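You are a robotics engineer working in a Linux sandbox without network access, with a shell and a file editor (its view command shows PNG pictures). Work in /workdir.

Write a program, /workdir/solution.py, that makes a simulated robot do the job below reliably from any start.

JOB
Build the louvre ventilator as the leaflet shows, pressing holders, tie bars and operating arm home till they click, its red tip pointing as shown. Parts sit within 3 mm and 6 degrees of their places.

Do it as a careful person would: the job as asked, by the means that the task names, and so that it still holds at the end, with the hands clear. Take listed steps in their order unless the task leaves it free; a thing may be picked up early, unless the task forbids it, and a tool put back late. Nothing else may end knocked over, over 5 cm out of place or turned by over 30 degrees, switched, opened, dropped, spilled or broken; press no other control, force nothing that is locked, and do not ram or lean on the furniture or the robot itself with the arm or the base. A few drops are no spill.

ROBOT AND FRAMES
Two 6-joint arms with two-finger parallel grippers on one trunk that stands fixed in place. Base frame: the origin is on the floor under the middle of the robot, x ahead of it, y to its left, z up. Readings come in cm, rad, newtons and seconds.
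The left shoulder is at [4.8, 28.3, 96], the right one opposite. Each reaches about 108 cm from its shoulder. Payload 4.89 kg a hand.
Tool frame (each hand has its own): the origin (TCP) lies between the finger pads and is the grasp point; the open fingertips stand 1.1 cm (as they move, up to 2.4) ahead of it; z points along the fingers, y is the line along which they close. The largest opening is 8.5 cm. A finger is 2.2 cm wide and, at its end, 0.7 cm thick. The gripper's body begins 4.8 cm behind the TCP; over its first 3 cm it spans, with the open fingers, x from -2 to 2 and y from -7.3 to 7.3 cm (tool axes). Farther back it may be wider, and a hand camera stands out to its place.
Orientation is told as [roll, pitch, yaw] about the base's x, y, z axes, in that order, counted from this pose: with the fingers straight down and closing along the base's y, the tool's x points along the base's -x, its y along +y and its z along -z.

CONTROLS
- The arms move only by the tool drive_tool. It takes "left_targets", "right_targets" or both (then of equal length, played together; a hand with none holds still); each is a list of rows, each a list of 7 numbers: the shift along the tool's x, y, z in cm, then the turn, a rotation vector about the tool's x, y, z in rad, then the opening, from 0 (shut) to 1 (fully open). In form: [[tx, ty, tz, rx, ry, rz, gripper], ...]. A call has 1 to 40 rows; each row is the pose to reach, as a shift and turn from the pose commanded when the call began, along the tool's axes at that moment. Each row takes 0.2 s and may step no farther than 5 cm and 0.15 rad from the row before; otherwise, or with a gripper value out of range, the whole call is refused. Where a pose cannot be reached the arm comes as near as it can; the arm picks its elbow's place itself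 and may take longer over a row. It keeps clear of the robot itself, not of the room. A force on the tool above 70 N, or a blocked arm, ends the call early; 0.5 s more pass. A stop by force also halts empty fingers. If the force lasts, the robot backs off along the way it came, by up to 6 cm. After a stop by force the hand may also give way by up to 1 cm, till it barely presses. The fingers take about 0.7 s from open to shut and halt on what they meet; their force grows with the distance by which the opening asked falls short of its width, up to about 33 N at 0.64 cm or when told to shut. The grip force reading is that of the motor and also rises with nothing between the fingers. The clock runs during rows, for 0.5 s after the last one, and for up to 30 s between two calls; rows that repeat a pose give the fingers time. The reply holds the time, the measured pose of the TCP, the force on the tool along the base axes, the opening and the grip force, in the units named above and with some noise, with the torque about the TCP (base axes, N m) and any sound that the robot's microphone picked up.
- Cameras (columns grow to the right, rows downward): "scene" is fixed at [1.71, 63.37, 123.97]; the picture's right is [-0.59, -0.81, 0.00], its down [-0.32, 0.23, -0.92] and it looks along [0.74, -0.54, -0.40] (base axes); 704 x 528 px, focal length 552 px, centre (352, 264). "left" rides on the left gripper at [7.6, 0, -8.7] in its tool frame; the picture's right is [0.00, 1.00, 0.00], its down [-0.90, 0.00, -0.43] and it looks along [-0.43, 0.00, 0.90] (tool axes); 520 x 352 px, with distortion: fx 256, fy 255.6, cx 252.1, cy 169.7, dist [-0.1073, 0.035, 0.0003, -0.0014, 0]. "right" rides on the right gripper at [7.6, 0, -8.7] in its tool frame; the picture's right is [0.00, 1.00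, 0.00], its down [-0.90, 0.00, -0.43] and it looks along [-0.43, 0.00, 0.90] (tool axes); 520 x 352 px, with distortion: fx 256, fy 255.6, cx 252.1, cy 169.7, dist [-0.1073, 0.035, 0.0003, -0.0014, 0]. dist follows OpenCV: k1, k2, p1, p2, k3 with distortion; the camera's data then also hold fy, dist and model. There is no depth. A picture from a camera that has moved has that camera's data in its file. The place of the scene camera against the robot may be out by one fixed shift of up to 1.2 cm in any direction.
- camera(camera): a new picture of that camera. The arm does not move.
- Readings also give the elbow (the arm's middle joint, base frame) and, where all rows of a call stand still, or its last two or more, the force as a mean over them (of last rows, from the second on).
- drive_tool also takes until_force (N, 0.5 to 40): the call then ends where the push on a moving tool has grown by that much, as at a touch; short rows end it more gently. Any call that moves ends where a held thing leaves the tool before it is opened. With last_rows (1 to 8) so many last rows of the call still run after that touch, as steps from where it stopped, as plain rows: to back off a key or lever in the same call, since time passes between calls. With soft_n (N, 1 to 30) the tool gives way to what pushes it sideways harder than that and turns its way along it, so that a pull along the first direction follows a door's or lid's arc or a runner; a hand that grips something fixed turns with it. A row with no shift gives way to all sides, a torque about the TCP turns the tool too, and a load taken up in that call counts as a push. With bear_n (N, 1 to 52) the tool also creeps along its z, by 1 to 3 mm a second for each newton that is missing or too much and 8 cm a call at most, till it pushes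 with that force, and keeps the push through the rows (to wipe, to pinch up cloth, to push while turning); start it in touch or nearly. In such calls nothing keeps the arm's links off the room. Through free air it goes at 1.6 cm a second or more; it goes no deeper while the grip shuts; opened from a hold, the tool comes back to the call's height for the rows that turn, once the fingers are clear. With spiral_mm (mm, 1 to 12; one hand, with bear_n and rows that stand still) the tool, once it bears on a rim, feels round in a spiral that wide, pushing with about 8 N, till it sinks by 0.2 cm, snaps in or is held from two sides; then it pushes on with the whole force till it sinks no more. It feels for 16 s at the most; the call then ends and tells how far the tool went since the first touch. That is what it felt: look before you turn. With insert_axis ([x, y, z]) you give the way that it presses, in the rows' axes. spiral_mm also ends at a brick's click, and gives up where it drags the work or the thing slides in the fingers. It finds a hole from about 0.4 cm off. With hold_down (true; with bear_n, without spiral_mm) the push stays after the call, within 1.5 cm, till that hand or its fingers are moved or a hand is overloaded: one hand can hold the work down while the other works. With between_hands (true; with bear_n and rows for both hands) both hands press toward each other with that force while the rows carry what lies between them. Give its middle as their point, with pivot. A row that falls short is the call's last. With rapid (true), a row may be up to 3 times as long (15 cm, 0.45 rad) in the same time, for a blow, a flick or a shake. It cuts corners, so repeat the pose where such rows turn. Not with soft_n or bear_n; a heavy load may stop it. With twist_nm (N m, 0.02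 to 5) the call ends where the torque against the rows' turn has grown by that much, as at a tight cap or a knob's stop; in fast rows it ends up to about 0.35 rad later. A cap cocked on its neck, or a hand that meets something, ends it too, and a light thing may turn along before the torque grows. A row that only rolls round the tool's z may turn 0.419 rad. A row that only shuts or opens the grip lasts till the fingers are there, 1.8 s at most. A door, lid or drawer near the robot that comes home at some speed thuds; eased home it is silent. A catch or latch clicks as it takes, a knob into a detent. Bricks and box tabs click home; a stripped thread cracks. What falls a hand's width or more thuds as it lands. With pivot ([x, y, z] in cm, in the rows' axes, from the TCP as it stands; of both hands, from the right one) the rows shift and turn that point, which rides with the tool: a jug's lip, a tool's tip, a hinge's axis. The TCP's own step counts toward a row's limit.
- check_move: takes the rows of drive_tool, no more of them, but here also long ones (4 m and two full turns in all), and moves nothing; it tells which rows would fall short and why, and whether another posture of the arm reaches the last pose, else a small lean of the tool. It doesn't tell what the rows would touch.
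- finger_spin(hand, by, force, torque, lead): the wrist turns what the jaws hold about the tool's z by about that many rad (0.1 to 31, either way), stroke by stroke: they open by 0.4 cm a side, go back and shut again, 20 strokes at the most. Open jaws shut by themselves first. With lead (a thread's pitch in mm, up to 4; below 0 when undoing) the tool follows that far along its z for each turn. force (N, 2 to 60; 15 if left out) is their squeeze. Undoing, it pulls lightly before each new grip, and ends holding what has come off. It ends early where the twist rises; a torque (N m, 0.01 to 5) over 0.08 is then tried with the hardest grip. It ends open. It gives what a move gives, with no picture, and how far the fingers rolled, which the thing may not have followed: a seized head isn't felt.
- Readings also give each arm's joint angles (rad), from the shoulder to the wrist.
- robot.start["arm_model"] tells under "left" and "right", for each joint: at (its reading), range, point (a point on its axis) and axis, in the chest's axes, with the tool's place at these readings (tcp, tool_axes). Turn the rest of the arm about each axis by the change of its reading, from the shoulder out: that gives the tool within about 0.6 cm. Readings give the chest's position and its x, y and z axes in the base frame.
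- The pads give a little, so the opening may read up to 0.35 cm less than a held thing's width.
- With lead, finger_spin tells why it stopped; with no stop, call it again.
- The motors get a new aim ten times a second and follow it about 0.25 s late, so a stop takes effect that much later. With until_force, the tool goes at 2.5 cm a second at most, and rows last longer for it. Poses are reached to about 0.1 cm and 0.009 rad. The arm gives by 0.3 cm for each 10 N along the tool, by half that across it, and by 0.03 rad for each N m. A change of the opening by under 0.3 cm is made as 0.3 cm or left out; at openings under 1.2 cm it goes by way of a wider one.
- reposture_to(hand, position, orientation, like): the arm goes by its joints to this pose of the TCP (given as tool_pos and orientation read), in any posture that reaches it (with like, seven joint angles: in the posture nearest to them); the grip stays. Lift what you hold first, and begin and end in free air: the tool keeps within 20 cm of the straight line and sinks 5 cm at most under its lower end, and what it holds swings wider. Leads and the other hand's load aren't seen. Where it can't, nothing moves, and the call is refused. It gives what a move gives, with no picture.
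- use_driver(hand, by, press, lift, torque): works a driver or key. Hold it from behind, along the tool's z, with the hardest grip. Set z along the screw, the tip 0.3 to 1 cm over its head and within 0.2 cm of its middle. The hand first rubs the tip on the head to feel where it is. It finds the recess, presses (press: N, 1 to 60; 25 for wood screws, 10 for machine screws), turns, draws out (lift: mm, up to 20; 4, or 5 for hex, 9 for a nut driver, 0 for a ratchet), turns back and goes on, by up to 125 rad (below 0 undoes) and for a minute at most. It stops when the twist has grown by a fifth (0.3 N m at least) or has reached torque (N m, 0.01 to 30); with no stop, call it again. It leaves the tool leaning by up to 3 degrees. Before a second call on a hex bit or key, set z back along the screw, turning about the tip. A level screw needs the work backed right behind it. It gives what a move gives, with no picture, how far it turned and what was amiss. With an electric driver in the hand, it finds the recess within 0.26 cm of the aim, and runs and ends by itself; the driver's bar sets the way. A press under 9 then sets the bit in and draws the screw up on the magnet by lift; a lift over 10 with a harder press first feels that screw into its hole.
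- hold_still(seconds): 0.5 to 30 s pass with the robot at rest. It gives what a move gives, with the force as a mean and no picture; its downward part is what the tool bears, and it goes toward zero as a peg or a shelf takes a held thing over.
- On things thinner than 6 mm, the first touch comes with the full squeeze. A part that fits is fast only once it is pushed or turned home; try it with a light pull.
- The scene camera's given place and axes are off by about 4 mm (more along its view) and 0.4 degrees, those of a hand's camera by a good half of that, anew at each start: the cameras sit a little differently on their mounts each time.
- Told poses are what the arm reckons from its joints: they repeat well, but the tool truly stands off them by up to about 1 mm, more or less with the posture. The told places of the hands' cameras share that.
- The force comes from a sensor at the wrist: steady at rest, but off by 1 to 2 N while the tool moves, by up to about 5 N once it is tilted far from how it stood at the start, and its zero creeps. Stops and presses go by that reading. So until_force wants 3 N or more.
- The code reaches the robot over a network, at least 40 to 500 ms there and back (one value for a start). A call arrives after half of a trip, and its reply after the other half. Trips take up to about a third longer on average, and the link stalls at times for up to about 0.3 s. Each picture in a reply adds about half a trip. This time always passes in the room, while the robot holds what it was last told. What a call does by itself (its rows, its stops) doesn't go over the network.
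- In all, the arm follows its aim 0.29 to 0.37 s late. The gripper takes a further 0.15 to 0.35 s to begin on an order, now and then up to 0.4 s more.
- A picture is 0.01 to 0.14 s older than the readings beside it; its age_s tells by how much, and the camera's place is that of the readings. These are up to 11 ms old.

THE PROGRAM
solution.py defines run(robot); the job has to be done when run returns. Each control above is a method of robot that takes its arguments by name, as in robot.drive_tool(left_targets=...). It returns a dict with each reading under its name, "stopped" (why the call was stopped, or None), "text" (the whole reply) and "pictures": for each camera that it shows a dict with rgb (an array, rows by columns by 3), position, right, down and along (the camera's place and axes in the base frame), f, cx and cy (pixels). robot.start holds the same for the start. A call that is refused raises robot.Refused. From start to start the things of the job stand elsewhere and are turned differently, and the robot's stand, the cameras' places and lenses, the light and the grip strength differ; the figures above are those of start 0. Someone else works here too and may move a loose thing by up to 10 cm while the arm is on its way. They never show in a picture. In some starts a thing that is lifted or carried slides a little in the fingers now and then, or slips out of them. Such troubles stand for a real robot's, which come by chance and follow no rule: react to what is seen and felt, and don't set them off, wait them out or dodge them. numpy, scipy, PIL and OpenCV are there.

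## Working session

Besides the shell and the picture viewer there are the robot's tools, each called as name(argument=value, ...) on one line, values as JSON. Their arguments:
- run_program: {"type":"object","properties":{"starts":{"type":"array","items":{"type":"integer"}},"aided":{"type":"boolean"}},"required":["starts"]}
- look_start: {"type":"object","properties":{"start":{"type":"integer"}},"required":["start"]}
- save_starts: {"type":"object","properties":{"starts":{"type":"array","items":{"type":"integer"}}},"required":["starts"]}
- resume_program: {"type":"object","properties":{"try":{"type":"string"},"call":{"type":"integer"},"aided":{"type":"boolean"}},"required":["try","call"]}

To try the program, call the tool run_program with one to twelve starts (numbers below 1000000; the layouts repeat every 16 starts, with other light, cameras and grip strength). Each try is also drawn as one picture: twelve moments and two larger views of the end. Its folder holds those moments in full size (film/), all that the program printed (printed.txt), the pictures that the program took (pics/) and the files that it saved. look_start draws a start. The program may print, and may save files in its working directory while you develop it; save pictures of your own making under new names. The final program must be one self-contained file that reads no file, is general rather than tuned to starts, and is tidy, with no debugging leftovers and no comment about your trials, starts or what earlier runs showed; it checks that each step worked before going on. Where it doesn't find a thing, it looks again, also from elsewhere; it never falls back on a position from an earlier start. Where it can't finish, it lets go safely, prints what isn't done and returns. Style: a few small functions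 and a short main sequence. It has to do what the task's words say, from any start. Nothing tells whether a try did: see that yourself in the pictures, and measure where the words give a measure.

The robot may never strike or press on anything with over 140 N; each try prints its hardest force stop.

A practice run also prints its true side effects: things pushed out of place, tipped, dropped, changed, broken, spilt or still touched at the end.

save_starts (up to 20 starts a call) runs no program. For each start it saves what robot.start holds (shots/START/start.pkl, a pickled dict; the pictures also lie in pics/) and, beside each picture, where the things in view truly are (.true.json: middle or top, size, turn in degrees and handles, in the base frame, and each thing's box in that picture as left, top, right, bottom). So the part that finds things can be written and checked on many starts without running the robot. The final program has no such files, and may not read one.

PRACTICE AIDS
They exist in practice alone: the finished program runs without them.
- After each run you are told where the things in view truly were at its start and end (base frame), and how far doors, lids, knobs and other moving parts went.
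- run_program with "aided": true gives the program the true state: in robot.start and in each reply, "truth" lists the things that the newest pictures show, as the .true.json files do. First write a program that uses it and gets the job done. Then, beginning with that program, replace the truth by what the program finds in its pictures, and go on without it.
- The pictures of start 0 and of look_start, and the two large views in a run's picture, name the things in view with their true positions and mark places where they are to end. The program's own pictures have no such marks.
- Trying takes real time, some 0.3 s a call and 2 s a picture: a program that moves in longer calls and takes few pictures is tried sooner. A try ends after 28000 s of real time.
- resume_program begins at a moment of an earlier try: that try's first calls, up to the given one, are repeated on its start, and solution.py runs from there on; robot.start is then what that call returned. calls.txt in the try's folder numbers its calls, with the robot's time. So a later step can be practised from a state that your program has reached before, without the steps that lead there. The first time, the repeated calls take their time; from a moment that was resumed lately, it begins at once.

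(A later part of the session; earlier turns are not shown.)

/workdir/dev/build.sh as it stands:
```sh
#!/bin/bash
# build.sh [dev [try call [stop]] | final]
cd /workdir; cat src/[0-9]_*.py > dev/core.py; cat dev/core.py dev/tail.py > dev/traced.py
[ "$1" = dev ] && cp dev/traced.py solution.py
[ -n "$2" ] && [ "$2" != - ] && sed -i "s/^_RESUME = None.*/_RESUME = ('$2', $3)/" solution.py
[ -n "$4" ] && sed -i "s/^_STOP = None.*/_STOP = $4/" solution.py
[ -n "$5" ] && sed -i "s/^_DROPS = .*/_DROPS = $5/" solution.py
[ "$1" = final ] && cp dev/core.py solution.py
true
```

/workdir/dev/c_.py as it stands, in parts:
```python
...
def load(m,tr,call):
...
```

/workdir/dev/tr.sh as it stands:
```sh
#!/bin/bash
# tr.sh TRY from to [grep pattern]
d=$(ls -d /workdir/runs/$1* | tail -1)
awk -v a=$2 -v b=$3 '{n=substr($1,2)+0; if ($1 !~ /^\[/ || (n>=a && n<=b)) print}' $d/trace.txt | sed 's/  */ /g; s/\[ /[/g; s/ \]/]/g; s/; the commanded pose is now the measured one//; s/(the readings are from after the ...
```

run_program(starts=[32,35,38,39,40,41,42,43,44,45,46,47], aided=true)

```text
start 32: the program ran to its end; ended at 1514 s after 760 calls; force stops 0; side effects: none; picture: runs/035_start32/film.png
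truly, at the start (base frame, cm): frosted slat middle [73.7, 53.0, 78.6], turned -98.0 degrees; frosted slat middle [73.1, 49.1, 78.6], turned -98.0 degrees; frosted slat middle [72.5, 45.1, 78.6], turned -98.0 degrees; frosted slat middle [71.9, 41.2, 78.6], turned -98.0 degrees; frosted slat middle [71.3, 37.2, 78.6], turned -98.0 degrees; blade holder middle [65.7, -13.3, 80.0], turned -103.0 degrees; blade holder middle [64.6, -17.8, 80.0], turned -103.0 degrees; blade holder middle [70.5, -14.5, 80.0], turned -103.0 degrees; blade holder middle [69.5, -18.9, 80.0], turned -103.0 degrees; blade holder middle [75.4, -15.6, 80.0], turned -103.0 degrees; blade holder middle [74.3, -20.1, 80.0], turned -103.0 degrees; blade holder middle [80.3, -16.7, 80.0], turned -103.0 degrees; blade holder middle [79.2, -21.2, 80.0], turned -103.0 degrees; blade holder middle [85.1, -17.9, 80.0], turned -103.0 degrees; blade holder middle [84.1, -22.4, 80.0], turned -103.0 degrees; tie bar middle [77.5, -27.0, 74.5], turned 0.0 degrees
truly, at the end (base frame, cm): frosted slat middle [77.1, -3.3, 80.4], turned 90.0 degrees; frosted slat middle [77.0, 3.4, 80.4], turned 90.0 degrees; frosted slat middle [77.1, 10.1, 80.4], turned -90.0 degrees; frosted slat middle [77.2, 16.8, 80.4], turned -90.0 degrees; frosted slat middle [77.1, 23.4, 80.4], turned -90.0 degrees; blade holder middle [88.4, 23.5, 80.1], turned -90.0 degrees; blade holder middle [88.4, 16.8, 80.1], turned -90.0 degrees; blade holder middle [88.4, 10.1, 80.1], turned -90.0 degrees; blade holder middle [88.3, 3.3, 80.1], turned -90.0 degrees; blade holder middle [65.8, 23.5, 80.1], turned -90.0 degrees; blade holder middle [88.3, -3.3, 80.1], turned -90.0 degrees; blade holder middle [65.9, 10.1, 80.1], turned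 -90.0 degrees; blade holder middle [65.8, 16.8, 80.1], turned -90.0 degrees; blade holder middle [65.8, -3.2, 80.1], turned -90.0 degrees; blade holder middle [65.8, 3.4, 80.1], turned -91.0 degrees; tie bar middle [65.8, 10.1, 84.9], turned 90.0 degrees
calls 760 t 1514 real 1473 cpu 69

start 35: the program ran to its end; ended at 1477 s after 710 calls; force stops 0; side effects: none; picture: runs/035_start35/film.png
truly, at the start (base frame, cm): frosted slat middle [91.4, 39.3, 78.6], turned -105.0 degrees; frosted slat middle [90.3, 35.5, 78.6], turned -105.0 degrees; frosted slat middle [89.3, 31.6, 78.6], turned -105.0 degrees; frosted slat middle [88.2, 27.7, 78.6], turned -105.0 degrees; frosted slat middle [87.2, 23.9, 78.6], turned -105.0 degrees; blade holder middle [73.9, -30.2, 80.0], turned -95.0 degrees; blade holder middle [73.5, -34.8, 80.0], turned -95.0 degrees; blade holder middle [78.9, -30.7, 80.0], turned -95.0 degrees; blade holder middle [78.5, -35.3, 80.0], turned -95.0 degrees; blade holder middle [83.9, -31.2, 80.0], turned -95.0 degrees; blade holder middle [83.5, -35.7, 80.0], turned -95.0 degrees; blade holder middle [88.9, -31.6, 80.0], turned -95.0 degrees; blade holder middle [88.4, -36.2, 80.0], turned -95.0 degrees; blade holder middle [93.9, -32.1, 80.0], turned -95.0 degrees; blade holder middle [93.4, -36.7, 80.0], turned -95.0 degrees; tie bar middle [83.2, -42.5, 74.5], turned -3.0 degrees
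truly, at the end (base frame, cm): frosted slat middle [77.6, -18.5, 80.4], turned -91.0 degrees; frosted slat middle [77.7, -11.8, 80.4], turned -91.0 degrees; frosted slat middle [77.9, -5.1, 80.4], turned -91.0 degrees; frosted slat middle [77.9, 1.6, 80.4], turned -90.0 degrees; frosted slat middle [77.9, 8.2, 80.4], turned -91.0 degrees; blade holder middle [89.2, 1.4, 80.1], turned -90.0 degrees; blade holder middle [89.0, -12.0, 80.1], turned -91.0 degrees; blade holder middle [89.1, -5.3, 80.1], turned -91.0 degrees; blade holder middle [66.6, 8.4, 80.1], turned -91.0 degrees; blade holder middle [88.9, -18.7, 80.1], turned -91.0 degrees; blade holder middle [66.4, -5.0, 80.1], turned -91.0 degrees; blade holder middle [66.5, 1.7, 80.1], turned -91.0 degrees; blade holder middle [66.4, -18.4, 80.1], turned -91.0 degrees; blade holder middle [66.5, -11.7, 80.1], turned -91.0 degrees; tie bar middle [89.1, -5.3, 84.9], turned 89.0 degrees; tie bar middle [66.5, -5.0, 84.9], turned -91.0 degrees
Trouble: the tie bar is not where it was.
calls 710 t 1477 real 1426 cpu 66

start 38: the program ran to its end; ended at 1326 s after 702 calls; force stops 0; side effects: none; picture: runs/035_start38/film.png
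truly, at the start (base frame, cm): frosted slat middle [84.0, 54.7, 78.6], turned -85.0 degrees; frosted slat middle [84.4, 50.7, 78.6], turned -85.0 degrees; frosted slat middle [84.7, 46.7, 78.6], turned -85.0 degrees; frosted slat middle [85.0, 42.7, 78.6], turned -85.0 degrees; frosted slat middle [85.3, 38.8, 78.6], turned -85.0 degrees; blade holder middle [75.4, -7.7, 80.0], turned -94.0 degrees; blade holder middle [75.1, -12.2, 80.0], turned -94.0 degrees; blade holder middle [80.4, -8.0, 80.0], turned -94.0 degrees; blade holder middle [80.1, -12.6, 80.0], turned -94.0 degrees; blade holder middle [85.4, -8.3, 80.0], turned -94.0 degrees; blade holder middle [85.1, -12.9, 80.0], turned -94.0 degrees; blade holder middle [90.4, -8.6, 80.0], turned -94.0 degrees; blade holder middle [90.1, -13.2, 80.0], turned -94.0 degrees; blade holder middle [95.4, -9.0, 80.0], turned -94.0 degrees; blade holder middle [95.1, -13.6, 80.0], turned -94.0 degrees; tie bar middle [106.6, -23.2, 74.5], turned -6.0 degrees
truly, at the end (base frame, cm): frosted slat middle [77.8, 8.3, 80.4], turned -90.0 degrees; frosted slat middle [77.8, 21.7, 80.4], turned -90.0 degrees; frosted slat middle [77.7, 28.4, 80.4], turned -90.0 degrees; frosted slat middle [77.8, 15.0, 80.4], turned -89.0 degrees; frosted slat middle [77.8, 1.7, 80.4], turned -90.0 degrees; blade holder middle [89.0, 28.5, 80.1], turned -90.0 degrees; blade holder middle [89.0, 21.8, 80.1], turned -89.0 degrees; blade holder middle [89.1, 15.1, 80.1], turned -89.0 degrees; blade holder middle [89.1, 8.4, 80.1], turned -89.0 degrees; blade holder middle [66.4, 28.4, 80.1], turned -89.0 degrees; blade holder middle [89.1, 1.7, 80.1], turned -90.0 degrees; blade holder middle [66.5, 15.0, 80.1], turned -90.0 degrees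; blade holder middle [66.5, 21.7, 80.1], turned -90.0 degrees; blade holder middle [66.6, 1.6, 80.1], turned -90.0 degrees; blade holder middle [66.5, 8.3, 80.1], turned -90.0 degrees; tie bar middle [66.4, 15.0, 84.9], turned 91.0 degrees
calls 702 t 1326 real 1313 cpu 60

start 39: the program ran to its end; ended at 1375 s after 706 calls; force stops 0; side effects: none; picture: runs/035_start39/film.png
truly, at the start (base frame, cm): frosted slat middle [80.2, 41.6, 78.6], turned -86.0 degrees; frosted slat middle [80.5, 37.6, 78.6], turned -86.0 degrees; frosted slat middle [80.8, 33.6, 78.6], turned -86.0 degrees; frosted slat middle [81.0, 29.6, 78.6], turned -86.0 degrees; frosted slat middle [81.3, 25.6, 78.6], turned -86.0 degrees; blade holder middle [76.4, -26.4, 80.0], turned -86.0 degrees; blade holder middle [76.7, -31.0, 80.0], turned -86.0 degrees; blade holder middle [81.4, -26.1, 80.0], turned -86.0 degrees; blade holder middle [81.7, -30.6, 80.0], turned -86.0 degrees; blade holder middle [86.3, -25.7, 80.0], turned -86.0 degrees; blade holder middle [86.7, -30.3, 80.0], turned -86.0 degrees; blade holder middle [91.3, -25.3, 80.0], turned -86.0 degrees; blade holder middle [91.7, -29.9, 80.0], turned -86.0 degrees; blade holder middle [96.3, -24.9, 80.0], turned -86.0 degrees; blade holder middle [96.7, -29.5, 80.0], turned -86.0 degrees; tie bar middle [87.2, -36.9, 74.5], turned 0.0 degrees
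truly, at the end (base frame, cm): frosted slat middle [77.7, 13.5, 80.4], turned -90.0 degrees; frosted slat middle [77.7, 6.8, 80.4], turned -90.0 degrees; frosted slat middle [77.7, 0.1, 80.4], turned -90.0 degrees; frosted slat middle [77.8, -6.6, 80.4], turned -90.0 degrees; frosted slat middle [77.9, -13.3, 80.4], turned -90.0 degrees; blade holder middle [89.0, 6.9, 80.1], turned -90.0 degrees; blade holder middle [88.9, 13.6, 80.1], turned -90.0 degrees; blade holder middle [89.1, -6.5, 80.1], turned -90.0 degrees; blade holder middle [89.0, 0.2, 80.1], turned -89.0 degrees; blade holder middle [66.4, 13.4, 80.1], turned -90.0 degrees; blade holder middle [89.2, -13.2, 80.1], turned -90.0 degrees; blade holder middle [66.5, 0.0, 80.1], turned -90.0 degrees; blade holder middle [66.4, 6.7, 80.1], turned -90.0 degrees; blade holder middle [66.6, -13.3, 80.1], turned -90.0 degrees; blade holder middle [66.5, -6.7, 80.1], turned -90.0 degrees; tie bar middle [89.0, 0.2, 84.9], turned 91.0 degrees
calls 706 t 1374 real 1352 cpu 64

start 40: the program ran to its end; ended at 1406 s after 749 calls; force stops 0; side effects: none; picture: runs/035_start40/film.png
truly, at the start (base frame, cm): frosted slat middle [80.0, 47.0, 78.6], turned -69.0 degrees; frosted slat middle [81.4, 43.2, 78.6], turned -69.0 degrees; frosted slat middle [82.9, 39.5, 78.6], turned -69.0 degrees; frosted slat middle [84.3, 35.8, 78.6], turned -69.0 degrees; frosted slat middle [85.8, 32.0, 78.6], turned -69.0 degrees; blade holder middle [70.5, -21.4, 80.0], turned -84.0 degrees; blade holder middle [71.0, -26.0, 80.0], turned -84.0 degrees; blade holder middle [75.5, -20.9, 80.0], turned -84.0 degrees; blade holder middle [76.0, -25.5, 80.0], turned -84.0 degrees; blade holder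 middle [80.5, -20.4, 80.0], turned -84.0 degrees; blade holder middle [80.9, -24.9, 80.0], turned -84.0 degrees; blade holder middle [85.4, -19.8, 80.0], turned -84.0 degrees; blade holder middle [85.9, -24.4, 80.0], turned -84.0 degrees; blade holder middle [90.4, -19.3, 80.0], turned -84.0 degrees; blade holder middle [90.9, -23.9, 80.0], turned -84.0 degrees; tie bar middle [77.5, -32.0, 74.5], turned 0.0 degrees
truly, at the end (base frame, cm): frosted slat middle [77.0, 18.4, 80.4], turned -90.0 degrees; frosted slat middle [77.0, 11.7, 80.4], turned -90.0 degrees; frosted slat middle [77.0, 4.9, 80.4], turned -90.0 degrees; frosted slat middle [76.9, -1.7, 80.4], turned -90.0 degrees; frosted slat middle [76.9, -8.3, 80.4], turned -90.0 degrees; blade holder middle [88.2, 18.4, 80.1], turned -90.0 degrees; blade holder middle [88.2, 5.0, 80.1], turned -90.0 degrees; blade holder middle [88.2, -1.7, 80.1], turned -90.0 degrees; blade holder middle [65.7, 18.4, 80.1], turned -90.0 degrees; blade holder middle [88.2, -8.4, 80.1], turned -90.0 degrees; blade holder middle [65.7, 5.0, 80.1], turned -90.0 degrees; blade holder middle [65.7, 11.7, 80.1], turned -90.0 degrees; blade holder middle [65.6, -8.4, 80.1], turned -90.0 degrees; blade holder middle [65.6, -1.7, 80.1], turned -90.0 degrees; tie bar middle [65.6, 5.0, 84.9], turned 90.0 degrees; tie bar middle [88.2, 5.0, 84.9], turned 90.0 degrees
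Trouble: the slat has slipped out of the fingers.
Trouble: the operating arm is not where it was.
calls 749 t 1406 real 1379 cpu 78

start 41: the program ran to its end; ended at 1306 s after 661 calls; force stops 0; side effects: none; picture: runs/035_start41/film.png
truly, at the start (base frame, cm): frosted slat middle [69.6, 43.1, 78.6], turned -84.0 degrees; frosted slat middle [70.0, 39.1, 78.6], turned -84.0 degrees; frosted slat middle [70.5, 35.1, 78.6], turned -84.0 degrees; frosted slat middle [70.9, 31.2, 78.6], turned -84.0 degrees; frosted slat middle [71.3, 27.2, 78.6], turned -84.0 degrees; blade holder middle [69.2, -25.8, 80.0], turned -88.0 degrees; blade holder middle [69.4, -30.4, 80.0], turned -88.0 degrees; blade holder middle [74.2, -25.7, 80.0], turned -88.0 degrees; blade holder middle [74.4, -30.3, 80.0], turned -88.0 degrees; blade holder middle [79.2, -25.5, 80.0], turned -88.0 degrees; blade holder middle [79.4, -30.1, 80.0], turned -88.0 degrees; blade holder middle [84.2, -25.4, 80.0], turned -88.0 degrees; blade holder middle [84.4, -30.0, 80.0], turned -88.0 degrees; blade holder middle [89.2, -25.2, 80.0], turned -88.0 degrees; blade holder middle [89.4, -29.8, 80.0], turned -88.0 degrees; tie bar middle [75.3, -46.0, 74.5], turned -45.0 degrees
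truly, at the end (base frame, cm): frosted slat middle [77.0, 13.5, 80.4], turned -90.0 degrees; frosted slat middle [76.9, 6.9, 80.4], turned -90.0 degrees; frosted slat middle [76.9, 0.2, 80.4], turned -90.0 degrees; frosted slat middle [76.9, -6.5, 80.4], turned -90.0 degrees; frosted slat middle [76.9, -13.2, 80.4], turned -90.0 degrees; blade holder middle [88.2, 13.5, 80.1], turned -90.0 degrees; blade holder middle [88.2, 6.8, 80.1], turned -90.0 degrees; blade holder middle [88.1, -6.6, 80.1], turned -90.0 degrees; blade holder middle [88.2, 0.1, 80.1], turned -90.0 degrees; blade holder middle [65.7, 13.6, 80.1], turned -90.0 degrees; blade holder middle [88.1, -13.2, 80.1], turned -90.0 degrees; blade holder middle [65.6, 0.2, 80.1], turned -90.0 degrees; blade holder middle [65.6, 6.9, 80.1], turned -90.0 degrees; blade holder middle [65.6, -13.2, 80.1], turned -90.0 degrees; blade holder middle [65.6, -6.5, 80.1], turned -90.0 degrees; tie bar middle [88.2, 0.1, 84.9], turned 90.0 degrees
calls 661 t 1306 real 1323 cpu 61

start 42: the program ran to its end; ended at 1757 s after 855 calls; force stops 0; side effects: none; picture: runs/035_start42/film.png
truly, at the start (base frame, cm): frosted slat middle [82.6, 54.5, 78.6], turned -113.0 degrees; frosted slat middle [81.0, 50.8, 78.6], turned -113.0 degrees; frosted slat middle [79.5, 47.1, 78.6], turned -113.0 degrees; frosted slat middle [77.9, 43.4, 78.6], turned -113.0 degrees; frosted slat middle [76.3, 39.8, 78.6], turned -113.0 degrees; blade holder middle [82.3, -17.8, 80.0], turned -84.0 degrees; blade holder middle [82.8, -22.4, 80.0], turned -84.0 degrees; blade holder middle [87.3, -17.3, 80.0], turned -84.0 degrees; blade holder middle [87.8, -21.9, 80.0], turned -84.0 degrees; blade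 holder middle [92.3, -16.8, 80.0], turned -84.0 degrees; blade holder middle [92.8, -21.4, 80.0], turned -84.0 degrees; blade holder middle [97.3, -16.2, 80.0], turned -84.0 degrees; blade holder middle [97.7, -20.8, 80.0], turned -84.0 degrees; blade holder middle [102.2, -15.7, 80.0], turned -84.0 degrees; blade holder middle [102.7, -20.3, 80.0], turned -84.0 degrees; tie bar middle [86.5, -32.0, 74.5], turned 11.0 degrees
truly, at the end (base frame, cm): frosted slat middle [77.7, -3.3, 80.4], turned 90.0 degrees; frosted slat middle [77.6, 3.4, 80.4], turned 90.0 degrees; frosted slat middle [77.7, 10.0, 80.4], turned 90.0 degrees; frosted slat middle [77.7, 16.8, 80.4], turned 90.0 degrees; frosted slat middle [77.7, 23.5, 80.4], turned 90.0 degrees; blade holder middle [88.9, 23.5, 80.1], turned -89.0 degrees; blade holder middle [89.0, 16.8, 80.1], turned -90.0 degrees; blade holder middle [89.0, 3.4, 80.1], turned -90.0 degrees; blade holder middle [89.0, 10.1, 80.1], turned -90.0 degrees; blade holder middle [66.4, 23.5, 80.1], turned -90.0 degrees; blade holder middle [89.0, -3.3, 80.1], turned -90.0 degrees; blade holder middle [66.4, 10.1, 80.1], turned -90.0 degrees; blade holder middle [66.4, 16.8, 80.1], turned -90.0 degrees; blade holder middle [66.4, -3.3, 80.1], turned -90.0 degrees; blade holder middle [66.4, 3.4, 80.1], turned -90.0 degrees; tie bar middle [66.4, 10.1, 84.9], turned 90.0 degrees
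Trouble: the tie bar has slipped out of the fingers.
calls 855 t 1757 real 1681 cpu 77

start 43: the program ran to its end; ended at 1569 s after 717 calls; force stops 0; side effects: none; picture: runs/035_start43/film.png
truly, at the start (base frame, cm): frosted slat middle [78.6, 40.3, 78.6], turned -76.0 degrees; frosted slat middle [79.5, 36.4, 78.6], turned -76.0 degrees; frosted slat middle [80.4, 32.5, 78.6], turned -76.0 degrees; frosted slat middle [81.4, 28.6, 78.6], turned -76.0 degrees; frosted slat middle [82.3, 24.7, 78.6], turned -76.0 degrees; blade holder middle [75.9, -29.5, 80.0], turned -93.0 degrees; blade holder middle [75.7, -34.1, 80.0], turned -93.0 degrees; blade holder middle [80.9, -29.8, 80.0], turned -93.0 degrees; blade holder middle [80.7, -34.4, 80.0], turned -93.0 degrees; blade holder middle [85.9, -30.0, 80.0], turned -93.0 degrees; blade holder middle [85.7, -34.6, 80.0], turned -93.0 degrees; blade holder middle [90.9, -30.3, 80.0], turned -93.0 degrees; blade holder middle [90.7, -34.9, 80.0], turned -93.0 degrees; blade holder middle [95.9, -30.5, 80.0], turned -93.0 degrees; blade holder middle [95.7, -35.1, 80.0], turned -93.0 degrees; tie bar middle [94.9, -42.1, 74.5], turned 4.0 degrees
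truly, at the end (base frame, cm): frosted slat middle [77.0, 8.4, 80.4], turned -90.0 degrees; frosted slat middle [77.0, 1.8, 80.4], turned -90.0 degrees; frosted slat middle [77.0, -4.9, 80.4], turned -90.0 degrees; frosted slat middle [77.0, -11.7, 80.4], turned -90.0 degrees; frosted slat middle [77.0, -18.4, 80.4], turned -90.0 degrees; blade holder middle [88.2, 1.7, 80.1], turned -90.0 degrees; blade holder middle [88.3, 8.4, 80.1], turned -90.0 degrees; blade holder middle [88.2, -11.7, 80.1], turned -90.0 degrees; blade holder middle [88.3, -5.0, 80.1], turned -90.0 degrees; blade holder middle [65.7, 8.5, 80.1], turned -90.0 degrees; blade holder middle [88.2, -18.4, 80.1], turned -90.0 degrees; blade holder middle [65.7, -4.9, 80.1], turned -90.0 degrees; blade holder middle [65.7, 1.8, 80.1], turned -90.0 degrees; blade holder middle [65.7, -18.3, 80.1], turned -90.0 degrees; blade holder middle [65.7, -11.6, 80.1], turned -90.0 degrees; tie bar middle [65.7, -4.9, 84.9], turned 90.0 degrees
calls 717 t 1569 real 1499 cpu 65

start 44: the program ran to its end; ended at 1433 s after 772 calls; force stops 0; side effects: none; picture: runs/035_start44/film.png
truly, at the start (base frame, cm): frosted slat middle [81.7, 46.1, 78.6], turned -78.0 degrees; frosted slat middle [82.5, 42.2, 78.6], turned -78.0 degrees; frosted slat middle [83.4, 38.3, 78.6], turned -78.0 degrees; frosted slat middle [84.2, 34.4, 78.6], turned -78.0 degrees; frosted slat middle [85.1, 30.5, 78.6], turned -78.0 degrees; blade holder middle [70.5, -17.8, 80.0], turned -90.0 degrees; blade holder middle [70.4, -22.4, 80.0], turned -90.0 degrees; blade holder middle [75.5, -17.9, 80.0], turned -90.0 degrees; blade holder middle [75.4, -22.5, 80.0], turned -90.0 degrees; blade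 holder middle [80.5, -17.9, 80.0], turned -90.0 degrees; blade holder middle [80.4, -22.5, 80.0], turned -90.0 degrees; blade holder middle [85.5, -17.9, 80.0], turned -90.0 degrees; blade holder middle [85.4, -22.5, 80.0], turned -90.0 degrees; blade holder middle [90.5, -17.9, 80.0], turned -90.0 degrees; blade holder middle [90.4, -22.5, 80.0], turned -90.0 degrees; tie bar middle [91.6, -30.4, 74.5], turned -169.0 degrees
truly, at the end (base frame, cm): frosted slat middle [77.0, 18.3, 80.4], turned -90.0 degrees; frosted slat middle [77.0, 11.6, 80.4], turned -90.0 degrees; frosted slat middle [76.9, 4.9, 80.4], turned -90.0 degrees; frosted slat middle [76.9, -1.8, 80.4], turned -90.0 degrees; frosted slat middle [76.9, -8.4, 80.4], turned -90.0 degrees; blade holder middle [88.3, 18.3, 80.1], turned -90.0 degrees; blade holder middle [88.2, 11.6, 80.1], turned -90.0 degrees; blade holder middle [88.2, -1.8, 80.1], turned -90.0 degrees; blade holder middle [88.2, 4.9, 80.1], turned -89.0 degrees; blade holder middle [65.7, 18.3, 80.1], turned -90.0 degrees; blade holder middle [88.2, -8.4, 80.1], turned -90.0 degrees; blade holder middle [65.7, 4.9, 80.1], turned -90.0 degrees; blade holder middle [65.7, 11.6, 80.1], turned -90.0 degrees; blade holder middle [65.7, -8.5, 80.1], turned -90.0 degrees; blade holder middle [65.6, -1.8, 80.1], turned -90.0 degrees; tie bar middle [65.7, 4.9, 84.9], turned -90.0 degrees
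calls 772 t 1433 real 1392 cpu 66

start 45: the program ran to its end; ended at 1594 s after 758 calls; force stops 0; side effects: none; picture: runs/035_start45/film.png
truly, at the start (base frame, cm): frosted slat middle [83.3, 48.6, 78.6], turned -123.0 degrees; frosted slat middle [81.2, 45.3, 78.6], turned -123.0 degrees; frosted slat middle [79.0, 41.9, 78.6], turned -123.0 degrees; frosted slat middle [76.8, 38.5, 78.6], turned -123.0 degrees; frosted slat middle [74.7, 35.1, 78.6], turned -123.0 degrees; blade holder middle [72.3, -19.8, 80.0], turned -86.0 degrees; blade holder middle [72.6, -24.4, 80.0], turned -86.0 degrees; blade holder middle [77.2, -19.4, 80.0], turned -86.0 degrees; blade holder middle [77.6, -24.0, 80.0], turned -86.0 degrees; blade holder middle [82.2, -19.1, 80.0], turned -86.0 degrees; blade holder middle [82.6, -23.7, 80.0], turned -86.0 degrees; blade holder middle [87.2, -18.7, 80.0], turned -86.0 degrees; blade holder middle [87.6, -23.3, 80.0], turned -86.0 degrees; blade holder middle [92.2, -18.4, 80.0], turned -86.0 degrees; blade holder middle [92.5, -22.9, 80.0], turned -86.0 degrees; tie bar middle [74.3, -32.2, 74.5], turned -6.0 degrees
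truly, at the end (base frame, cm): frosted slat middle [77.0, -8.4, 80.4], turned 90.0 degrees; frosted slat middle [77.0, -1.7, 80.4], turned 90.0 degrees; frosted slat middle [76.9, 5.0, 80.4], turned 90.0 degrees; frosted slat middle [77.0, 11.8, 80.4], turned 90.0 degrees; frosted slat middle [77.0, 18.4, 80.4], turned 90.0 degrees; blade holder middle [88.3, 18.4, 80.1], turned -90.0 degrees; blade holder middle [88.3, 5.0, 80.1], turned -90.0 degrees; blade holder middle [88.3, 11.7, 80.1], turned -90.0 degrees; blade holder middle [88.3, -1.7, 80.1], turned -89.0 degrees; blade holder middle [65.7, 18.4, 80.1], turned -90.0 degrees; blade holder middle [88.3, -8.4, 80.1], turned -90.0 degrees; blade holder middle [65.7, 5.0, 80.1], turned -90.0 degrees; blade holder middle [65.7, 11.7, 80.1], turned -90.0 degrees; blade holder middle [65.7, -8.4, 80.1], turned -89.0 degrees; blade holder middle [65.7, -1.7, 80.1], turned -90.0 degrees; tie bar middle [88.3, 5.0, 84.9], turned 90.0 degrees
Trouble: the operating arm is not where it was.
calls 758 t 1594 real 1543 cpu 78

start 46: the program ran to its end; ended at 1471 s after 760 calls; force stops 0; side effects: none; picture: runs/035_start46/film.png
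truly, at the start (base frame, cm): frosted slat middle [71.8, 44.7, 78.6], turned -95.0 degrees; frosted slat middle [71.5, 40.7, 78.6], turned -95.0 degrees; frosted slat middle [71.1, 36.7, 78.6], turned -95.0 degrees; frosted slat middle [70.8, 32.7, 78.6], turned -95.0 degrees; frosted slat middle [70.5, 28.7, 78.6], turned -95.0 degrees; blade holder middle [70.3, -20.8, 80.0], turned -84.0 degrees; blade holder middle [70.8, -25.4, 80.0], turned -84.0 degrees; blade holder middle [75.2, -20.3, 80.0], turned -84.0 degrees; blade holder middle [75.7, -24.8, 80.0], turned -84.0 degrees; blade holder middle [80.2, -19.7, 80.0], turned -84.0 degrees; blade holder middle [80.7, -24.3, 80.0], turned -84.0 degrees; blade holder middle [85.2, -19.2, 80.0], turned -84.0 degrees; blade holder middle [85.7, -23.7, 80.0], turned -84.0 degrees; blade holder middle [90.1, -18.6, 80.0], turned -84.0 degrees; blade holder middle [90.6, -23.2, 80.0], turned -84.0 degrees; tie bar middle [86.8, -31.3, 74.5], turned 2.0 degrees
truly, at the end (base frame, cm): frosted slat middle [77.1, -1.8, 80.4], turned -90.0 degrees; frosted slat middle [77.1, 11.6, 80.4], turned -90.0 degrees; frosted slat middle [77.0, 18.4, 80.4], turned -90.0 degrees; frosted slat middle [76.9, 5.0, 80.4], turned -90.0 degrees; frosted slat middle [77.0, -8.4, 80.4], turned -90.0 degrees; blade holder middle [88.3, 18.4, 80.1], turned -90.0 degrees; blade holder middle [88.3, 5.0, 80.1], turned -90.0 degrees; blade holder middle [88.3, 11.7, 80.1], turned -90.0 degrees; blade holder middle [88.3, -1.7, 80.1], turned -90.0 degrees; blade holder middle [65.8, 18.4, 80.1], turned -90.0 degrees; blade holder middle [88.3, -8.4, 80.1], turned -90.0 degrees; blade holder middle [65.7, 5.0, 80.1], turned -89.0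 degrees; blade holder middle [65.7, 11.7, 80.1], turned -90.0 degrees; blade holder middle [65.7, -8.4, 80.1], turned -89.0 degrees; blade holder middle [65.7, -1.7, 80.1], turned -90.0 degrees; tie bar middle [65.7, 5.0, 84.9], turned 90.0 degrees
calls 760 t 1470 real 1438 cpu 68

start 47: the program ran to its end; ended at 1722 s after 715 calls; force stops 0; side effects: none; picture: runs/035_start47/film.png
truly, at the start (base frame, cm): frosted slat middle [82.2, 54.1, 78.6], turned -60.0 degrees; frosted slat middle [84.3, 50.7, 78.6], turned -60.0 degrees; frosted slat middle [86.3, 47.2, 78.6], turned -60.0 degrees; frosted slat middle [88.3, 43.8, 78.6], turned -60.0 degrees; frosted slat middle [90.4, 40.4, 78.6], turned -60.0 degrees; blade holder middle [80.5, -17.0, 80.0], turned -88.0 degrees; blade holder middle [80.6, -21.6, 80.0], turned -88.0 degrees; blade holder middle [85.5, -16.8, 80.0], turned -88.0 degrees; blade holder middle [85.6, -21.4, 80.0], turned -88.0 degrees; blade holder middle [90.4, -16.7, 80.0], turned -88.0 degrees; blade holder middle [90.6, -21.3, 80.0], turned -88.0 degrees; blade holder middle [95.4, -16.5, 80.0], turned -88.0 degrees; blade holder middle [95.6, -21.1, 80.0], turned -88.0 degrees; blade holder middle [100.4, -16.4, 80.0], turned -88.0 degrees; blade holder middle [100.6, -21.0, 80.0], turned -88.0 degrees; tie bar middle [84.4, -29.8, 74.5], turned -4.0 degrees
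truly, at the end (base frame, cm): frosted slat middle [82.8, 23.3, 80.4], turned -90.0 degrees; frosted slat middle [82.7, 16.7, 80.4], turned -90.0 degrees; frosted slat middle [82.7, 9.9, 80.4], turned -90.0 degrees; frosted slat middle [82.7, 3.3, 80.4], turned -90.0 degrees; frosted slat middle [82.8, -3.4, 80.4], turned -90.0 degrees; blade holder middle [94.0, 23.4, 80.1], turned -90.0 degrees; blade holder middle [94.0, 16.7, 80.1], turned -90.0 degrees; blade holder middle [94.0, 10.0, 80.1], turned -90.0 degrees; blade holder middle [94.1, 3.3, 80.1], turned -90.0 degrees; blade holder middle [71.4, 23.4, 80.1], turned -90.0 degrees; blade holder middle [94.0, -3.4, 80.1], turned -90.0 degrees; blade holder middle [71.4, 10.0, 80.1], turned -90.0 degrees; blade holder middle [71.4, 16.7, 80.1], turned -90.0 degrees; blade holder middle [71.5, -3.4, 80.1], turned -90.0 degrees; blade holder middle [71.4, 3.3, 80.1], turned -90.0 degrees; tie bar middle [94.0, 10.0, 84.9], turned -90.0 degrees
calls 715 t 1722 real 1616 cpu 63
```

```bash
cd /workdir; for s in 35 40 42 45; do echo == $s; dev/tr.sh 035_start$s 41 9999 '!!|locate|seen_seated|thud|pass_over|lay_aside|set_down|put_away' 130 | uniq | head -14; done; for s in 32 35 38 39 40 41 42 43 44 45 46 47; do echo $s snaps $(grep -c "heard.*snap" runs/035_start$s/trace.txt) filled $(grep -c FILLED runs/035_start$s/trace.txt) nudges $(grep -c " nudge" runs/035_start$s/trace.txt) lineups $(grep -c " line_up" runs/035_start$s/trace.txt) thuds $(grep -c thud runs/035_start$s/trace.txt) $(grep "FILLED oper" runs/035_start$s/trace.txt | sed 's/  */ /g'); done
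```

```text
== 35
[559] !! take Moved the tie bar is not where it was
[559] !! fill Moved the tie bar is not where it was
[566] seen_seated False [83.38 -42.57 74. 0. 0. 176.38] 0.2s
[566] locate tie bar True [75.55 -41.48 73.93 -1.18 0.02 175.86] 1.1s
== 40
[390] !! drive Moved the slat has slipped out of the fingers
[390] !! take Moved the slat has slipped out of the fingers
[390] !! fill Moved the slat has slipped out of the fingers
[396] seen_seated True [81.55 43.18 74.75 -0.32 -0.03 20.84] 0.2s
[702] !! take Moved the operating arm is not where it was
[702] !! fill Moved the operating arm is not where it was
[709] seen_seated False [62.82 -19.29 74. 0. 0. -108.22] 3.7s
[709] locate operating arm True [64.61 -24.28 73.91 -1.34 -1.99 -109.16] 6.6s
== 42
[97] set_down 0.2s
[717] !! drive Moved the tie bar has slipped out of the fingers
[717] !! take Moved the tie bar has slipped out of the fingers
[717] !! fill Moved the tie bar has slipped out of the fingers
[724] seen_seated False [86.59 -31.99 87.05 -0.13 0.09 10.6] 0.3s
[724] locate tie bar True [86.58 -31.98 73.94 -0.34 -0.2 11.01] 1.2s
== 45
[708] !! take Moved the operating arm is not where it was
[708] !! fill Moved the operating arm is not where it was
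[717] seen_seated False [66.87 -45.95 74. 0. 0. 149.21] 3.4s
[717] locate operating arm True [64.35 -55.15 74.11 -2.31 1.06 151.35] 7.0s
32 snaps 13 filled 18 nudges 5 lineups 18 thuds 0 [757] FILLED operating arm [71.97 -7.78 77.69 -0.01 -0.71 -1.69] t 1502
35 snaps 13 filled 18 nudges 3 lineups 18 thuds 0 [707] FILLED operating arm [ 72.67 -23.1 77.6 -0.01 -0.81 -0.36] t 1466
38 snaps 13 filled 18 nudges 2 lineups 18 thuds 0 [699] FILLED operating arm [72.86 -2.99 77.6 -0. -0.73 -0.12] t 1314
39 snaps 13 filled 18 nudges 3 lineups 20 thuds 0 [703] FILLED operating arm [ 72.97 -17.84 77.66 0. -0.57 0.36] t 1363
40 snaps 13 filled 18 nudges 3 lineups 18 thuds 0 [746] FILLED operating arm [ 71.89 -12.91 77.79 -0.01 -0.54 -1.05] t 1395
41 snaps 13 filled 18 nudges 0 lineups 18 thuds 0 [658] FILLED operating arm [ 71.9 -17.77 77.67 -0. -0.56 -0.28] t 1294
42 snaps 13 filled 18 nudges 5 lineups 26 thuds 0 [852] FILLED operating arm [72.77 -7.9 77.67 -0. -0.66 -0.83] t 1745
43 snaps 13 filled 18 nudges 4 lineups 18 thuds 0 [714] FILLED operating arm [ 71.96 -22.85 77.75 -0.01 -0.68 -1.08] t 1557
44 snaps 13 filled 18 nudges 5 lineups 20 thuds 0 [769] FILLED operating arm [ 71.95 -13.07 77.7 0. -0.2 0.52] t 1422
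45 snaps 13 filled 18 nudges 4 lineups 18 thuds 0 [753] FILLED operating arm [ 71.82 -13.03 77.43 0. -0.84 0.18] t 1578
46 snaps 13 filled 18 nudges 7 lineups 18 thuds 0 [757] FILLED operating arm [ 72.03 -13.05 77.66 0. -0.61 0.62] t 1459
47 snaps 13 filled 18 nudges 2 lineups 18 thuds 0 [712] FILLED operating arm [77.76 -8.04 77.63 -0.01 -0.51 -1.5 ] t 1708
```

```bash
cd /workdir && dev/tr.sh 035_start40 384 391 'drive|TEXT' 190; echo; dev/tr.sh 035_start42 712 718 'drive|TEXT' 190; echo; for s in 39 42 44; do dev/tr.sh 035_start$s 41 9999 'line_up|FILLED' 30 | awk '/line_up/{n++} /FILLED/{if(n>1)print $1,$3,$4,$5,n; n=0}'; echo; done; dev/tr.sh 035_start45 740 760 'fit oper|FILLED|drive r' 150
```

```text
[384] drive l [81.5 43.21 89.52 0.05 0.2 20.8] miss [0.03 0.02 0.1] F [0.1 1. 0.8] [-0.13 -0.01 -0.01] w 8.52 
[386] drive l [81.49 43.22 89.52 -0.37 -0.15 21.31] miss [-0.04 0.02 0.] F [0.7 0.5 0.2] [-0.07 0.08 -0.01] w 1.60 
[387] drive l [81.53 43.16 81.89 0.17 -0.12 21.31] miss [0. -0.04 -0.01] F [0.4 0.2 0.4] [-0.04 0.05 0.] w 1.60 
[388] drive l [81.56 43.17 81.36 0.19 -0.17 20.8] miss [0.03 -0.03 -0.04] F [1.2 1.2 0.4] [-0.16 0.15 -0.01] w 1.60 
[389] drive l [81.55 43.18 81.37 0.3 -0.13 20.8] miss [-0.01 0.01 0.01] F [0.6 1.2 0.9] [-0.12 -0.04 0.01] w 0.40 
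[390] !! drive Moved the slat has slipped out of the fingers
[391] drive l [79.73 41.06 101.1 -1.81 1.59 51.57] miss [-0.05 -0.01 -0.02] F [1.4 1.7 0.8] [-0.23 0.17 -0.02] w 8.52 

[712] drive r [83.32 -32.72 89.48 0.19 -0.08 11.] miss [0.04 -0.06 0.02] F [-1.6 -0.5 1.] [0.03 -0.25 -0.01] w 2.60 
[713] drive r [83.32 -32.7 77.11 0.17 0.03 11.] miss [0.04 -0.04 0.02] F [-0.8 -0.5 0.7] [0.03 -0.14 0.01] w 2.60 
[715] drive r [83.21 -32.63 76.51 -0.24 -0.28 11.] miss [-0.04 0.01 -0.08] F [-0.9 -1.1 1.1] [0.12 -0.16 0.] w 2.60 
[716] drive r [83.21 -32.63 76.51 -0.24 -0.28 11.] miss [0. 0. 0.] F [-1. -1.2 0.8] [0.17 -0.23 0.02] w 1.39 
[717] !! drive Moved the tie bar has slipped out of the fingers
[718] drive r [83.27 -32.61 89.89 -0.11 -0.02 10.6] miss [0.01 0. -0.04] F [-0.5 -0.8 -0.3] [0.07 -0.1 -0.01] w 0.00 

[703] operating arm [72 3

[621] slat 5 [77.8 3
[817] near tie bar 7

[503] slat 3 [76.92 2
[626] slat 5 [76.9 2

[740] drive r [72.04 -12.95 81.39 0.12 0.11 179.79] miss [0. 0. 0.] F [-0.3 0.7 0.4] [-0.07 -0.02 0.02] w 2.24 
[741] drive r [72.03 -12.94 89.94 0.12 0.11 179.79] miss [-0.01 0.01 0.01] F [-0.1 1.1 0.] [-0.15 0.03 0.01] w 2.24 
[742] drive r [71.95 -12.96 89.92 -0.11 0.57 179.79] miss [0.07 -0.01 -0.02] F [-0.3 1. 0.] [-0.1 -0.02 0.01] w 1.36 
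[743] drive r [71.86 -12.93 82.15 0.12 0.11 179.79] miss [-0.02 0.02 0.03] F [-0.3 0.9 0.7] [-0.11 -0.03 0.01] w 1.36 
[744] drive r [71.86 -12.93 82.15 0.12 0.11 179.79] miss [0. 0. 0.] F [-0.4 0.9 0.6] [-0.1 -0.03 0.01] w 0.00 
[745] drive r [71.85 -12.92 81.78 0.12 0.11 179.79] miss [-0.02 0.03 -0.02] F [-0.4 0.3 0.7] [-0.03 -0.02 0.01] w 0.00 
[746] drive r [71.91 -12.93 81.71 -0.11 0.52 179.79] miss [0.04 0.01 0.28] F [-0.8 0.7 3.9] [-0.1 -0.01 0.01] w 0.00 
[747] drive r [71.9 -12.95 81.69 0. 0.29 179.79] miss [0.01 -0. 0.33] F [-1.2 1. 12.2] [-0.09 -0.05 0.01] w 0.00 
[748] drive r [71.86 -12.9 81.6 0. 0.23 179.91] miss [-0.03 0.05 0.26] F [-3.5 0. 17.3] [-0.03 -0.03 0.02] w 0.00 
[749] drive r [71.89 -12.99 81.61 0. 0.63 179.79] miss [0.03 -0.09 -0.81] F [-0.3 0.6 0.6] [-0.04 -0.02 0.02] w 0.00 
[750] drive r [71.83 -12.97 89.92 -0.11 0.63 179.79] miss [-0.06 0.02 -0.01] F [-0.1 0.8 0.4] [-0.1 0.03 -0.02] w 0.00 
[751] drive r [71.83 -12.97 89.91 -0.11 0.63 179.79] miss [0. 0. -0.01] F [-0.2 0.4 0.2] [-0.05 0.02 -0.02] w 8.51 
[753] fit operating arm p1/2 n134 s0.50 w0.44 [71.82 -13.03 77.43 0. -0.84 0.18] d [-0.04 -0.12 -0.22 -0. -0.84 0.35] 
[753] FILLED operating arm [71.82 -13.03 77.43 0. -0.84 0.18] t 1578
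[758] drive r [52. -52.04 106.03 0.23 0.12 0.23] miss [0. -0.04 0.03] F [-0.1 0.4 0.3] [-0.03 0.02 0.03] w 8.51 
```

```bash
cd /workdir && python - <<'EOF'
import pickle
for s,c in (('40',390),('42',717)):
    st,rec=pickle.load(open(f'runs/035_start{s}/record.pkl','rb'))
    n,k,r=rec[c-1]
    print(s,len(list(k.values())[0]),'rows'); print('\n'.join(l for l in r['text'].splitlines() if not any(w in l for w in ('joint','elbow','chest','orient')))[:700])
    print([ (x['name'],x['centre'].round(1).tolist()) for x in r.get('truth',[]) if 'slat' in x['name']][:5] if s=='40' else '')
    print('prev t',rec[c-2][2]['t'])
EOF
dev/tr.sh 035_start42 755 817 'drive l|drive r|line_up|measure|TEXT|nudge' 150 | awk 'NR>18' | head -48
```

```text
40 8 rows
t: 712.5
left_tool_pos: [81.56, 43.29, 91.93]
left_force: [-0.1, 1.7, 0.9]
left_moment: [-0.25, -0.02, -0.02]
left_gripper_width: 0.0
left_finger_force: 32.9
right_tool_pos: [52.06, -52.03, 105.97]
right_force: [-0.2, 0.2, 0.1]
right_moment: [-0.03, -0.04, -0.03]
right_gripper_width: 8.52
right_finger_force: 0.1
stopped in row 6 (left hand): the held thing left the tool; the commanded pose is now the measured one
[775] drive r [61.91 6.77 91.33 0.8 -0.11 90.53] miss [-0.02 -0.05 -0.23] F [-0.6 -0.3 -0.1] [0. -0.11 0.] w 1.39 
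[777] measure_hold 0.03044816245407155 0.1s
[777] line_up 0.5s
[778] drive r [66.3 6.78 89.21 1.2 0.11 89.95] miss [-0.03 -0.05 -0.03] F [-1. -1. 0.1] [0.1 -0.17 0.] w 1.39 
[779] drive r [66.3 6.76 88.62 1.2 0.11 89.95] miss [-0.03 -0.07 0.08] F [-0.6 -0.4 0.1] [0.01 -0.11 0.01] w 1.39 
[780] drive r [66.42 6.95 88.23 1.32 -0.29 90.01] miss [0.09 0.12 0.24] F [-1.2 -0.7 6.] [0.18 -0.19 0.] w 1.39 
[781] drive r [61.91 6.77 91.26 0.69 0.29 90.01] miss [-0.02 -0.06 -0.33] F [-0.9 -0.6 -0.1] [0.05 -0.18 0.] w 1.39 
[783] measure_hold 0.04492480663783364 0.1s
[783] line_up 0.5s
[784] drive r [66.41 6.91 89.22 1.43 -0.27 90.53] miss [-0.03 0. 0.01] F [-1.9 -1.1 0.2] [0.1 -0.31 0.01] w 1.39 
[785] drive r [66.42 6.93 88.53 0.69 -0. 89.9] miss [-0.02 0.02 0.02] F [-1.1 -0.5 -0.3] [0.03 -0.19 0.01] w 1.39 
[786] drive r [66.47 6.9 88.22 1.32 0.23 89.9] miss [0.03 -0.01 0.26] F [-0.6 0. 3.6] [0.06 -0.13 0.] w 1.39 
[787] drive r [61.87 6.82 91.3 1.09 0.23 89.9] miss [-0.07 0.01 -0.26] F [-0.7 -0.5 -0.5] [0.03 -0.14 0.01] w 1.39 
[789] measure_hold 0.040821689654684044 0.1s
[789] line_up 0.5s
[790] drive r [66.48 6.69 89.28 0.81 -0.51 90.41] miss [0.05 -0.04 0.06] F [-0.4 -0.5 0.6] [0.03 -0.09 0.02] w 1.39 
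[791] drive r [66.44 6.8 88.47 1.03 0.17 89.9] miss [0.01 0.07 -0.05] F [-0.8 0.3 -0.1] [-0.09 -0.15 0.01] w 1.39 
[792] drive r [66.44 6.69 88.21 1.32 0.23 89.9] miss [0.01 -0.04 0.24] F [-0.7 -1.2 4.1] [0.23 -0.11 0.02] w 1.39 
[793] drive r [61.91 6.83 91.29 0.52 0. 90.41] miss [-0.02 -0. -0.28] F [-0.5 -0.5 -0.4] [0.04 -0.11 0.01] w 1.39 
[795] measure_hold 0.03230478569792476 0.1s
[795] line_up 0.5s
[796] drive r [66.51 6.86 89.27 1.09 -0.23 89.9] miss [-0. -0.03 0.05] F [-0.9 -0.6 0.1] [0.04 -0.16 0.02] w 1.39 
[797] drive r [66.5 6.88 88.54 1.09 -0.23 89.9] miss [-0.01 -0.01 0.02] F [-0.3 -0.5 0.3] [0.01 -0.07 0.02] w 1.39 
[798] drive r [66.54 6.89 88.2 1.2 0.17 89.9] miss [0.03 0. 0.23] F [-0.5 -0.8 5.4] [0.21 -0.11 0.02] w 1.39 
[799] drive r [61.96 6.86 91.31 0.52 0.12 90.3] miss [0.02 0.05 -0.26] F [-0.5 -0.6 -0.2] [0.05 -0.11 0.] w 1.39 
[801] measure_hold 0.027606601959493493 0.1s
[801] line_up 0.5s
[802] drive r [66.29 6.68 89.24 0.52 0.12 90.3] miss [-0.09 -0.05 0.01] F [-0.9 -0.2 0.5] [-0.02 -0.16 0.02] w 1.39 
[803] drive r [66.45 6.75 88.51 1.09 -0.23 89.78] miss [0.07 0.02 -0.02] F [-0.6 -1. 0.] [0.1 -0.12 0.01] w 1.39 
[804] drive r [66.37 6.71 88.57 0.86 0.12 90.18] miss [-0.01 -0.02 0.04] F [-1.1 -0.4 -0.4] [0.02 -0.2 -0.01] w 1.39 
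[805] drive r [66.37 6.73 87.99 0.63 -0.11 90.13] miss [-0.01 0. 0.01] F [-1. -0.5 -0.5] [0.02 -0.18 -0.01] w 1.39 
[806] drive r [66.38 6.71 87.73 1.03 0.12 90.07] miss [0. -0.02 -0.] F [-1.2 -0.7 -0.5] [0.06 -0.22 -0.01] w 1.39 
[807] drive r [66.39 6.72 87.42 1.03 0.12 90.07] miss [0.01 -0.01 -0.06] F [-1.3 -0.3 -0.1] [0.01 -0.22 0.01] w 1.39 
[808] drive r [66.38 6.74 87.16 0.8 -0.23 90.13] miss [-0. 0.02 0.09] F [-1. -0.4 0.6] [0.14 -0.18 0.] w 1.39 
[809] drive r [66.41 6.77 87.12 0.92 -0.17 90.18] miss [0.03 0.04 0.31] F [-1.6 0. 5.6] [0.14 -0.1 0.03] w 1.39 
[810] drive r [66.41 6.78 87.12 0.97 -0.23 89.84] miss [0.02 0.04 0.35] F [-1.7 -0.8 13.5] [0.16 -0.18 0.06] w 1.39 
[811] TEXT heard: snap
[811] drive r [66.38 6.77 87.02 0.97 -0.12 89.73] miss [-0.01 0.03 0.25] F [-4. -0.4 18.] [0.22 -0.12 0.01] w 1.39 
[812] drive r [66.38 6.77 87.02 0.86 -0.12 89.73] miss [0. 0. -0.86] F [0.4 3.1 1.6] [0.16 -0.3 0.04] w 1.39 
[813] drive r [66.37 6.77 87.02 0.86 -0.12 89.73] miss [-0.01 0. 0.] F [-1.1 -0.6 0.4] [0.06 -0.2 0.02] w 2.12 
[814] drive r [66.32 6.66 89.87 0.69 0.4 89.73] miss [-0.05 -0.11 -0.08] F [-1.2 -0.7 0.8] [0.09 -0.2 0.] w 2.12 
[815] drive r [66.32 6.66 89.86 0.69 0.4 89.73] miss [0. 0. -0.01] F [-0.9 -0.6 0.5] [0.06 -0.18 -0.01] w 8.48 Traceback (most recent call last):
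  File "<stdin>", line 6, in <module>
AttributeError: 'list' object has no attribute 'round'. Did you mean: 'count'?
```

```bash
cd /workdir && dev/tr.sh 035_start41 0 9999 'FILLED (holder 10|slat)' 40; python - <<'EOF'
import pickle
print(sorted(pickle.load(open('/workdir/runs/035_start41/states.pkl','rb'))))
EOF
```

```text
[324] FILLED holder 10 [65.62 -13.17 74.
[366] FILLED slat 1 [76.98 13.57 76.57 0
[409] FILLED slat 2 [76.96 6.94 76.56 -0
[451] FILLED slat 3 [76.98 0.25 76.58 0.
[494] FILLED slat 4 [76.91 -6.37 76.57 -
[538] FILLED slat 5 [76.95 -13.19 76.58 
[40, 70, 100, 129, 156, 184, 211, 239, 267, 295, 324, 366, 409, 451, 494, 538, 576, 622]
```

```bash
cd /workdir && dev/build.sh dev 035_start41 324 11 "[('slat',0.1,0),('slat',0.45,0),('slat',0.8,0)]"
```

```text
(no output)
```

resume_program(try="035_start41", call=324, aided=true)

```text
start 41: the program ran to its end; ended at 1546 s after 246 calls; force stops 0; side effects: none; picture: runs/036_start41/film.png
truly, at the start (base frame, cm): frosted slat middle [69.6, 43.1, 78.6], turned -84.0 degrees; frosted slat middle [70.0, 39.1, 78.6], turned -84.0 degrees; frosted slat middle [70.5, 35.1, 78.6], turned -84.0 degrees; frosted slat middle [70.9, 31.2, 78.6], turned -84.0 degrees; frosted slat middle [71.3, 27.2, 78.6], turned -84.0 degrees; blade holder middle [69.2, -25.8, 80.0], turned -88.0 degrees; blade holder middle [69.4, -30.4, 80.0], turned -88.0 degrees; blade holder middle [74.2, -25.7, 80.0], turned -88.0 degrees; blade holder middle [74.4, -30.3, 80.0], turned -88.0 degrees; blade holder middle [79.2, -25.5, 80.0], turned -88.0 degrees; blade holder middle [79.4, -30.1, 80.0], turned -88.0 degrees; blade holder middle [84.2, -25.4, 80.0], turned -88.0 degrees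; blade holder middle [84.4, -30.0, 80.0], turned -88.0 degrees; blade holder middle [89.2, -25.2, 80.0], turned -88.0 degrees; blade holder middle [89.4, -29.8, 80.0], turned -88.0 degrees; tie bar middle [75.3, -46.0, 74.5], turned -45.0 degrees
truly, at the end (base frame, cm): frosted slat middle [71.4, 39.9, 80.8], turned -85.0 degrees; frosted slat middle [70.0, 39.1, 78.6], turned -84.0 degrees; frosted slat middle [70.5, 35.1, 78.6], turned -84.0 degrees; frosted slat middle [70.9, 31.2, 78.6], turned -84.0 degrees; frosted slat middle [71.3, 27.2, 78.6], turned -84.0 degrees; blade holder middle [88.2, 13.5, 80.1], turned -90.0 degrees; blade holder middle [88.2, 6.8, 80.1], turned -90.0 degrees; blade holder middle [88.2, -6.6, 80.1], turned -90.0 degrees; blade holder middle [88.2, 0.1, 80.1], turned -90.0 degrees; blade holder middle [65.6, 13.6, 80.1], turned -90.0 degrees; blade holder middle [88.2, -13.3, 80.1], turned -90.0 degrees; blade holder middle [65.6, 0.2, 80.1], turned -90.0 degrees; blade holder middle [65.6, 6.9, 80.1], turned -90.0 degrees; blade holder middle [65.6, -13.2, 80.1], turned -90.0 degrees; blade holder middle [65.6, -6.5, 80.1], turned -90.0 degrees; tie bar middle [75.3, -46.0, 74.5], turned -45.0 degrees
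Trouble: the slat was dropped on purpose.
Trouble: cannot find the slat.
Trouble: cannot find the slat.
Trouble: cannot find the slat.
Trouble: cannot find the slat.
Trouble: cannot find the slat.
Trouble: cannot find the slat.
Stopped: it does not work. Not done: slat 1, slat 2, slat 3, slat 4, slat 5, far tie bar, near tie bar, operating arm
calls 570 t 1546 real 1332 cpu 852
```

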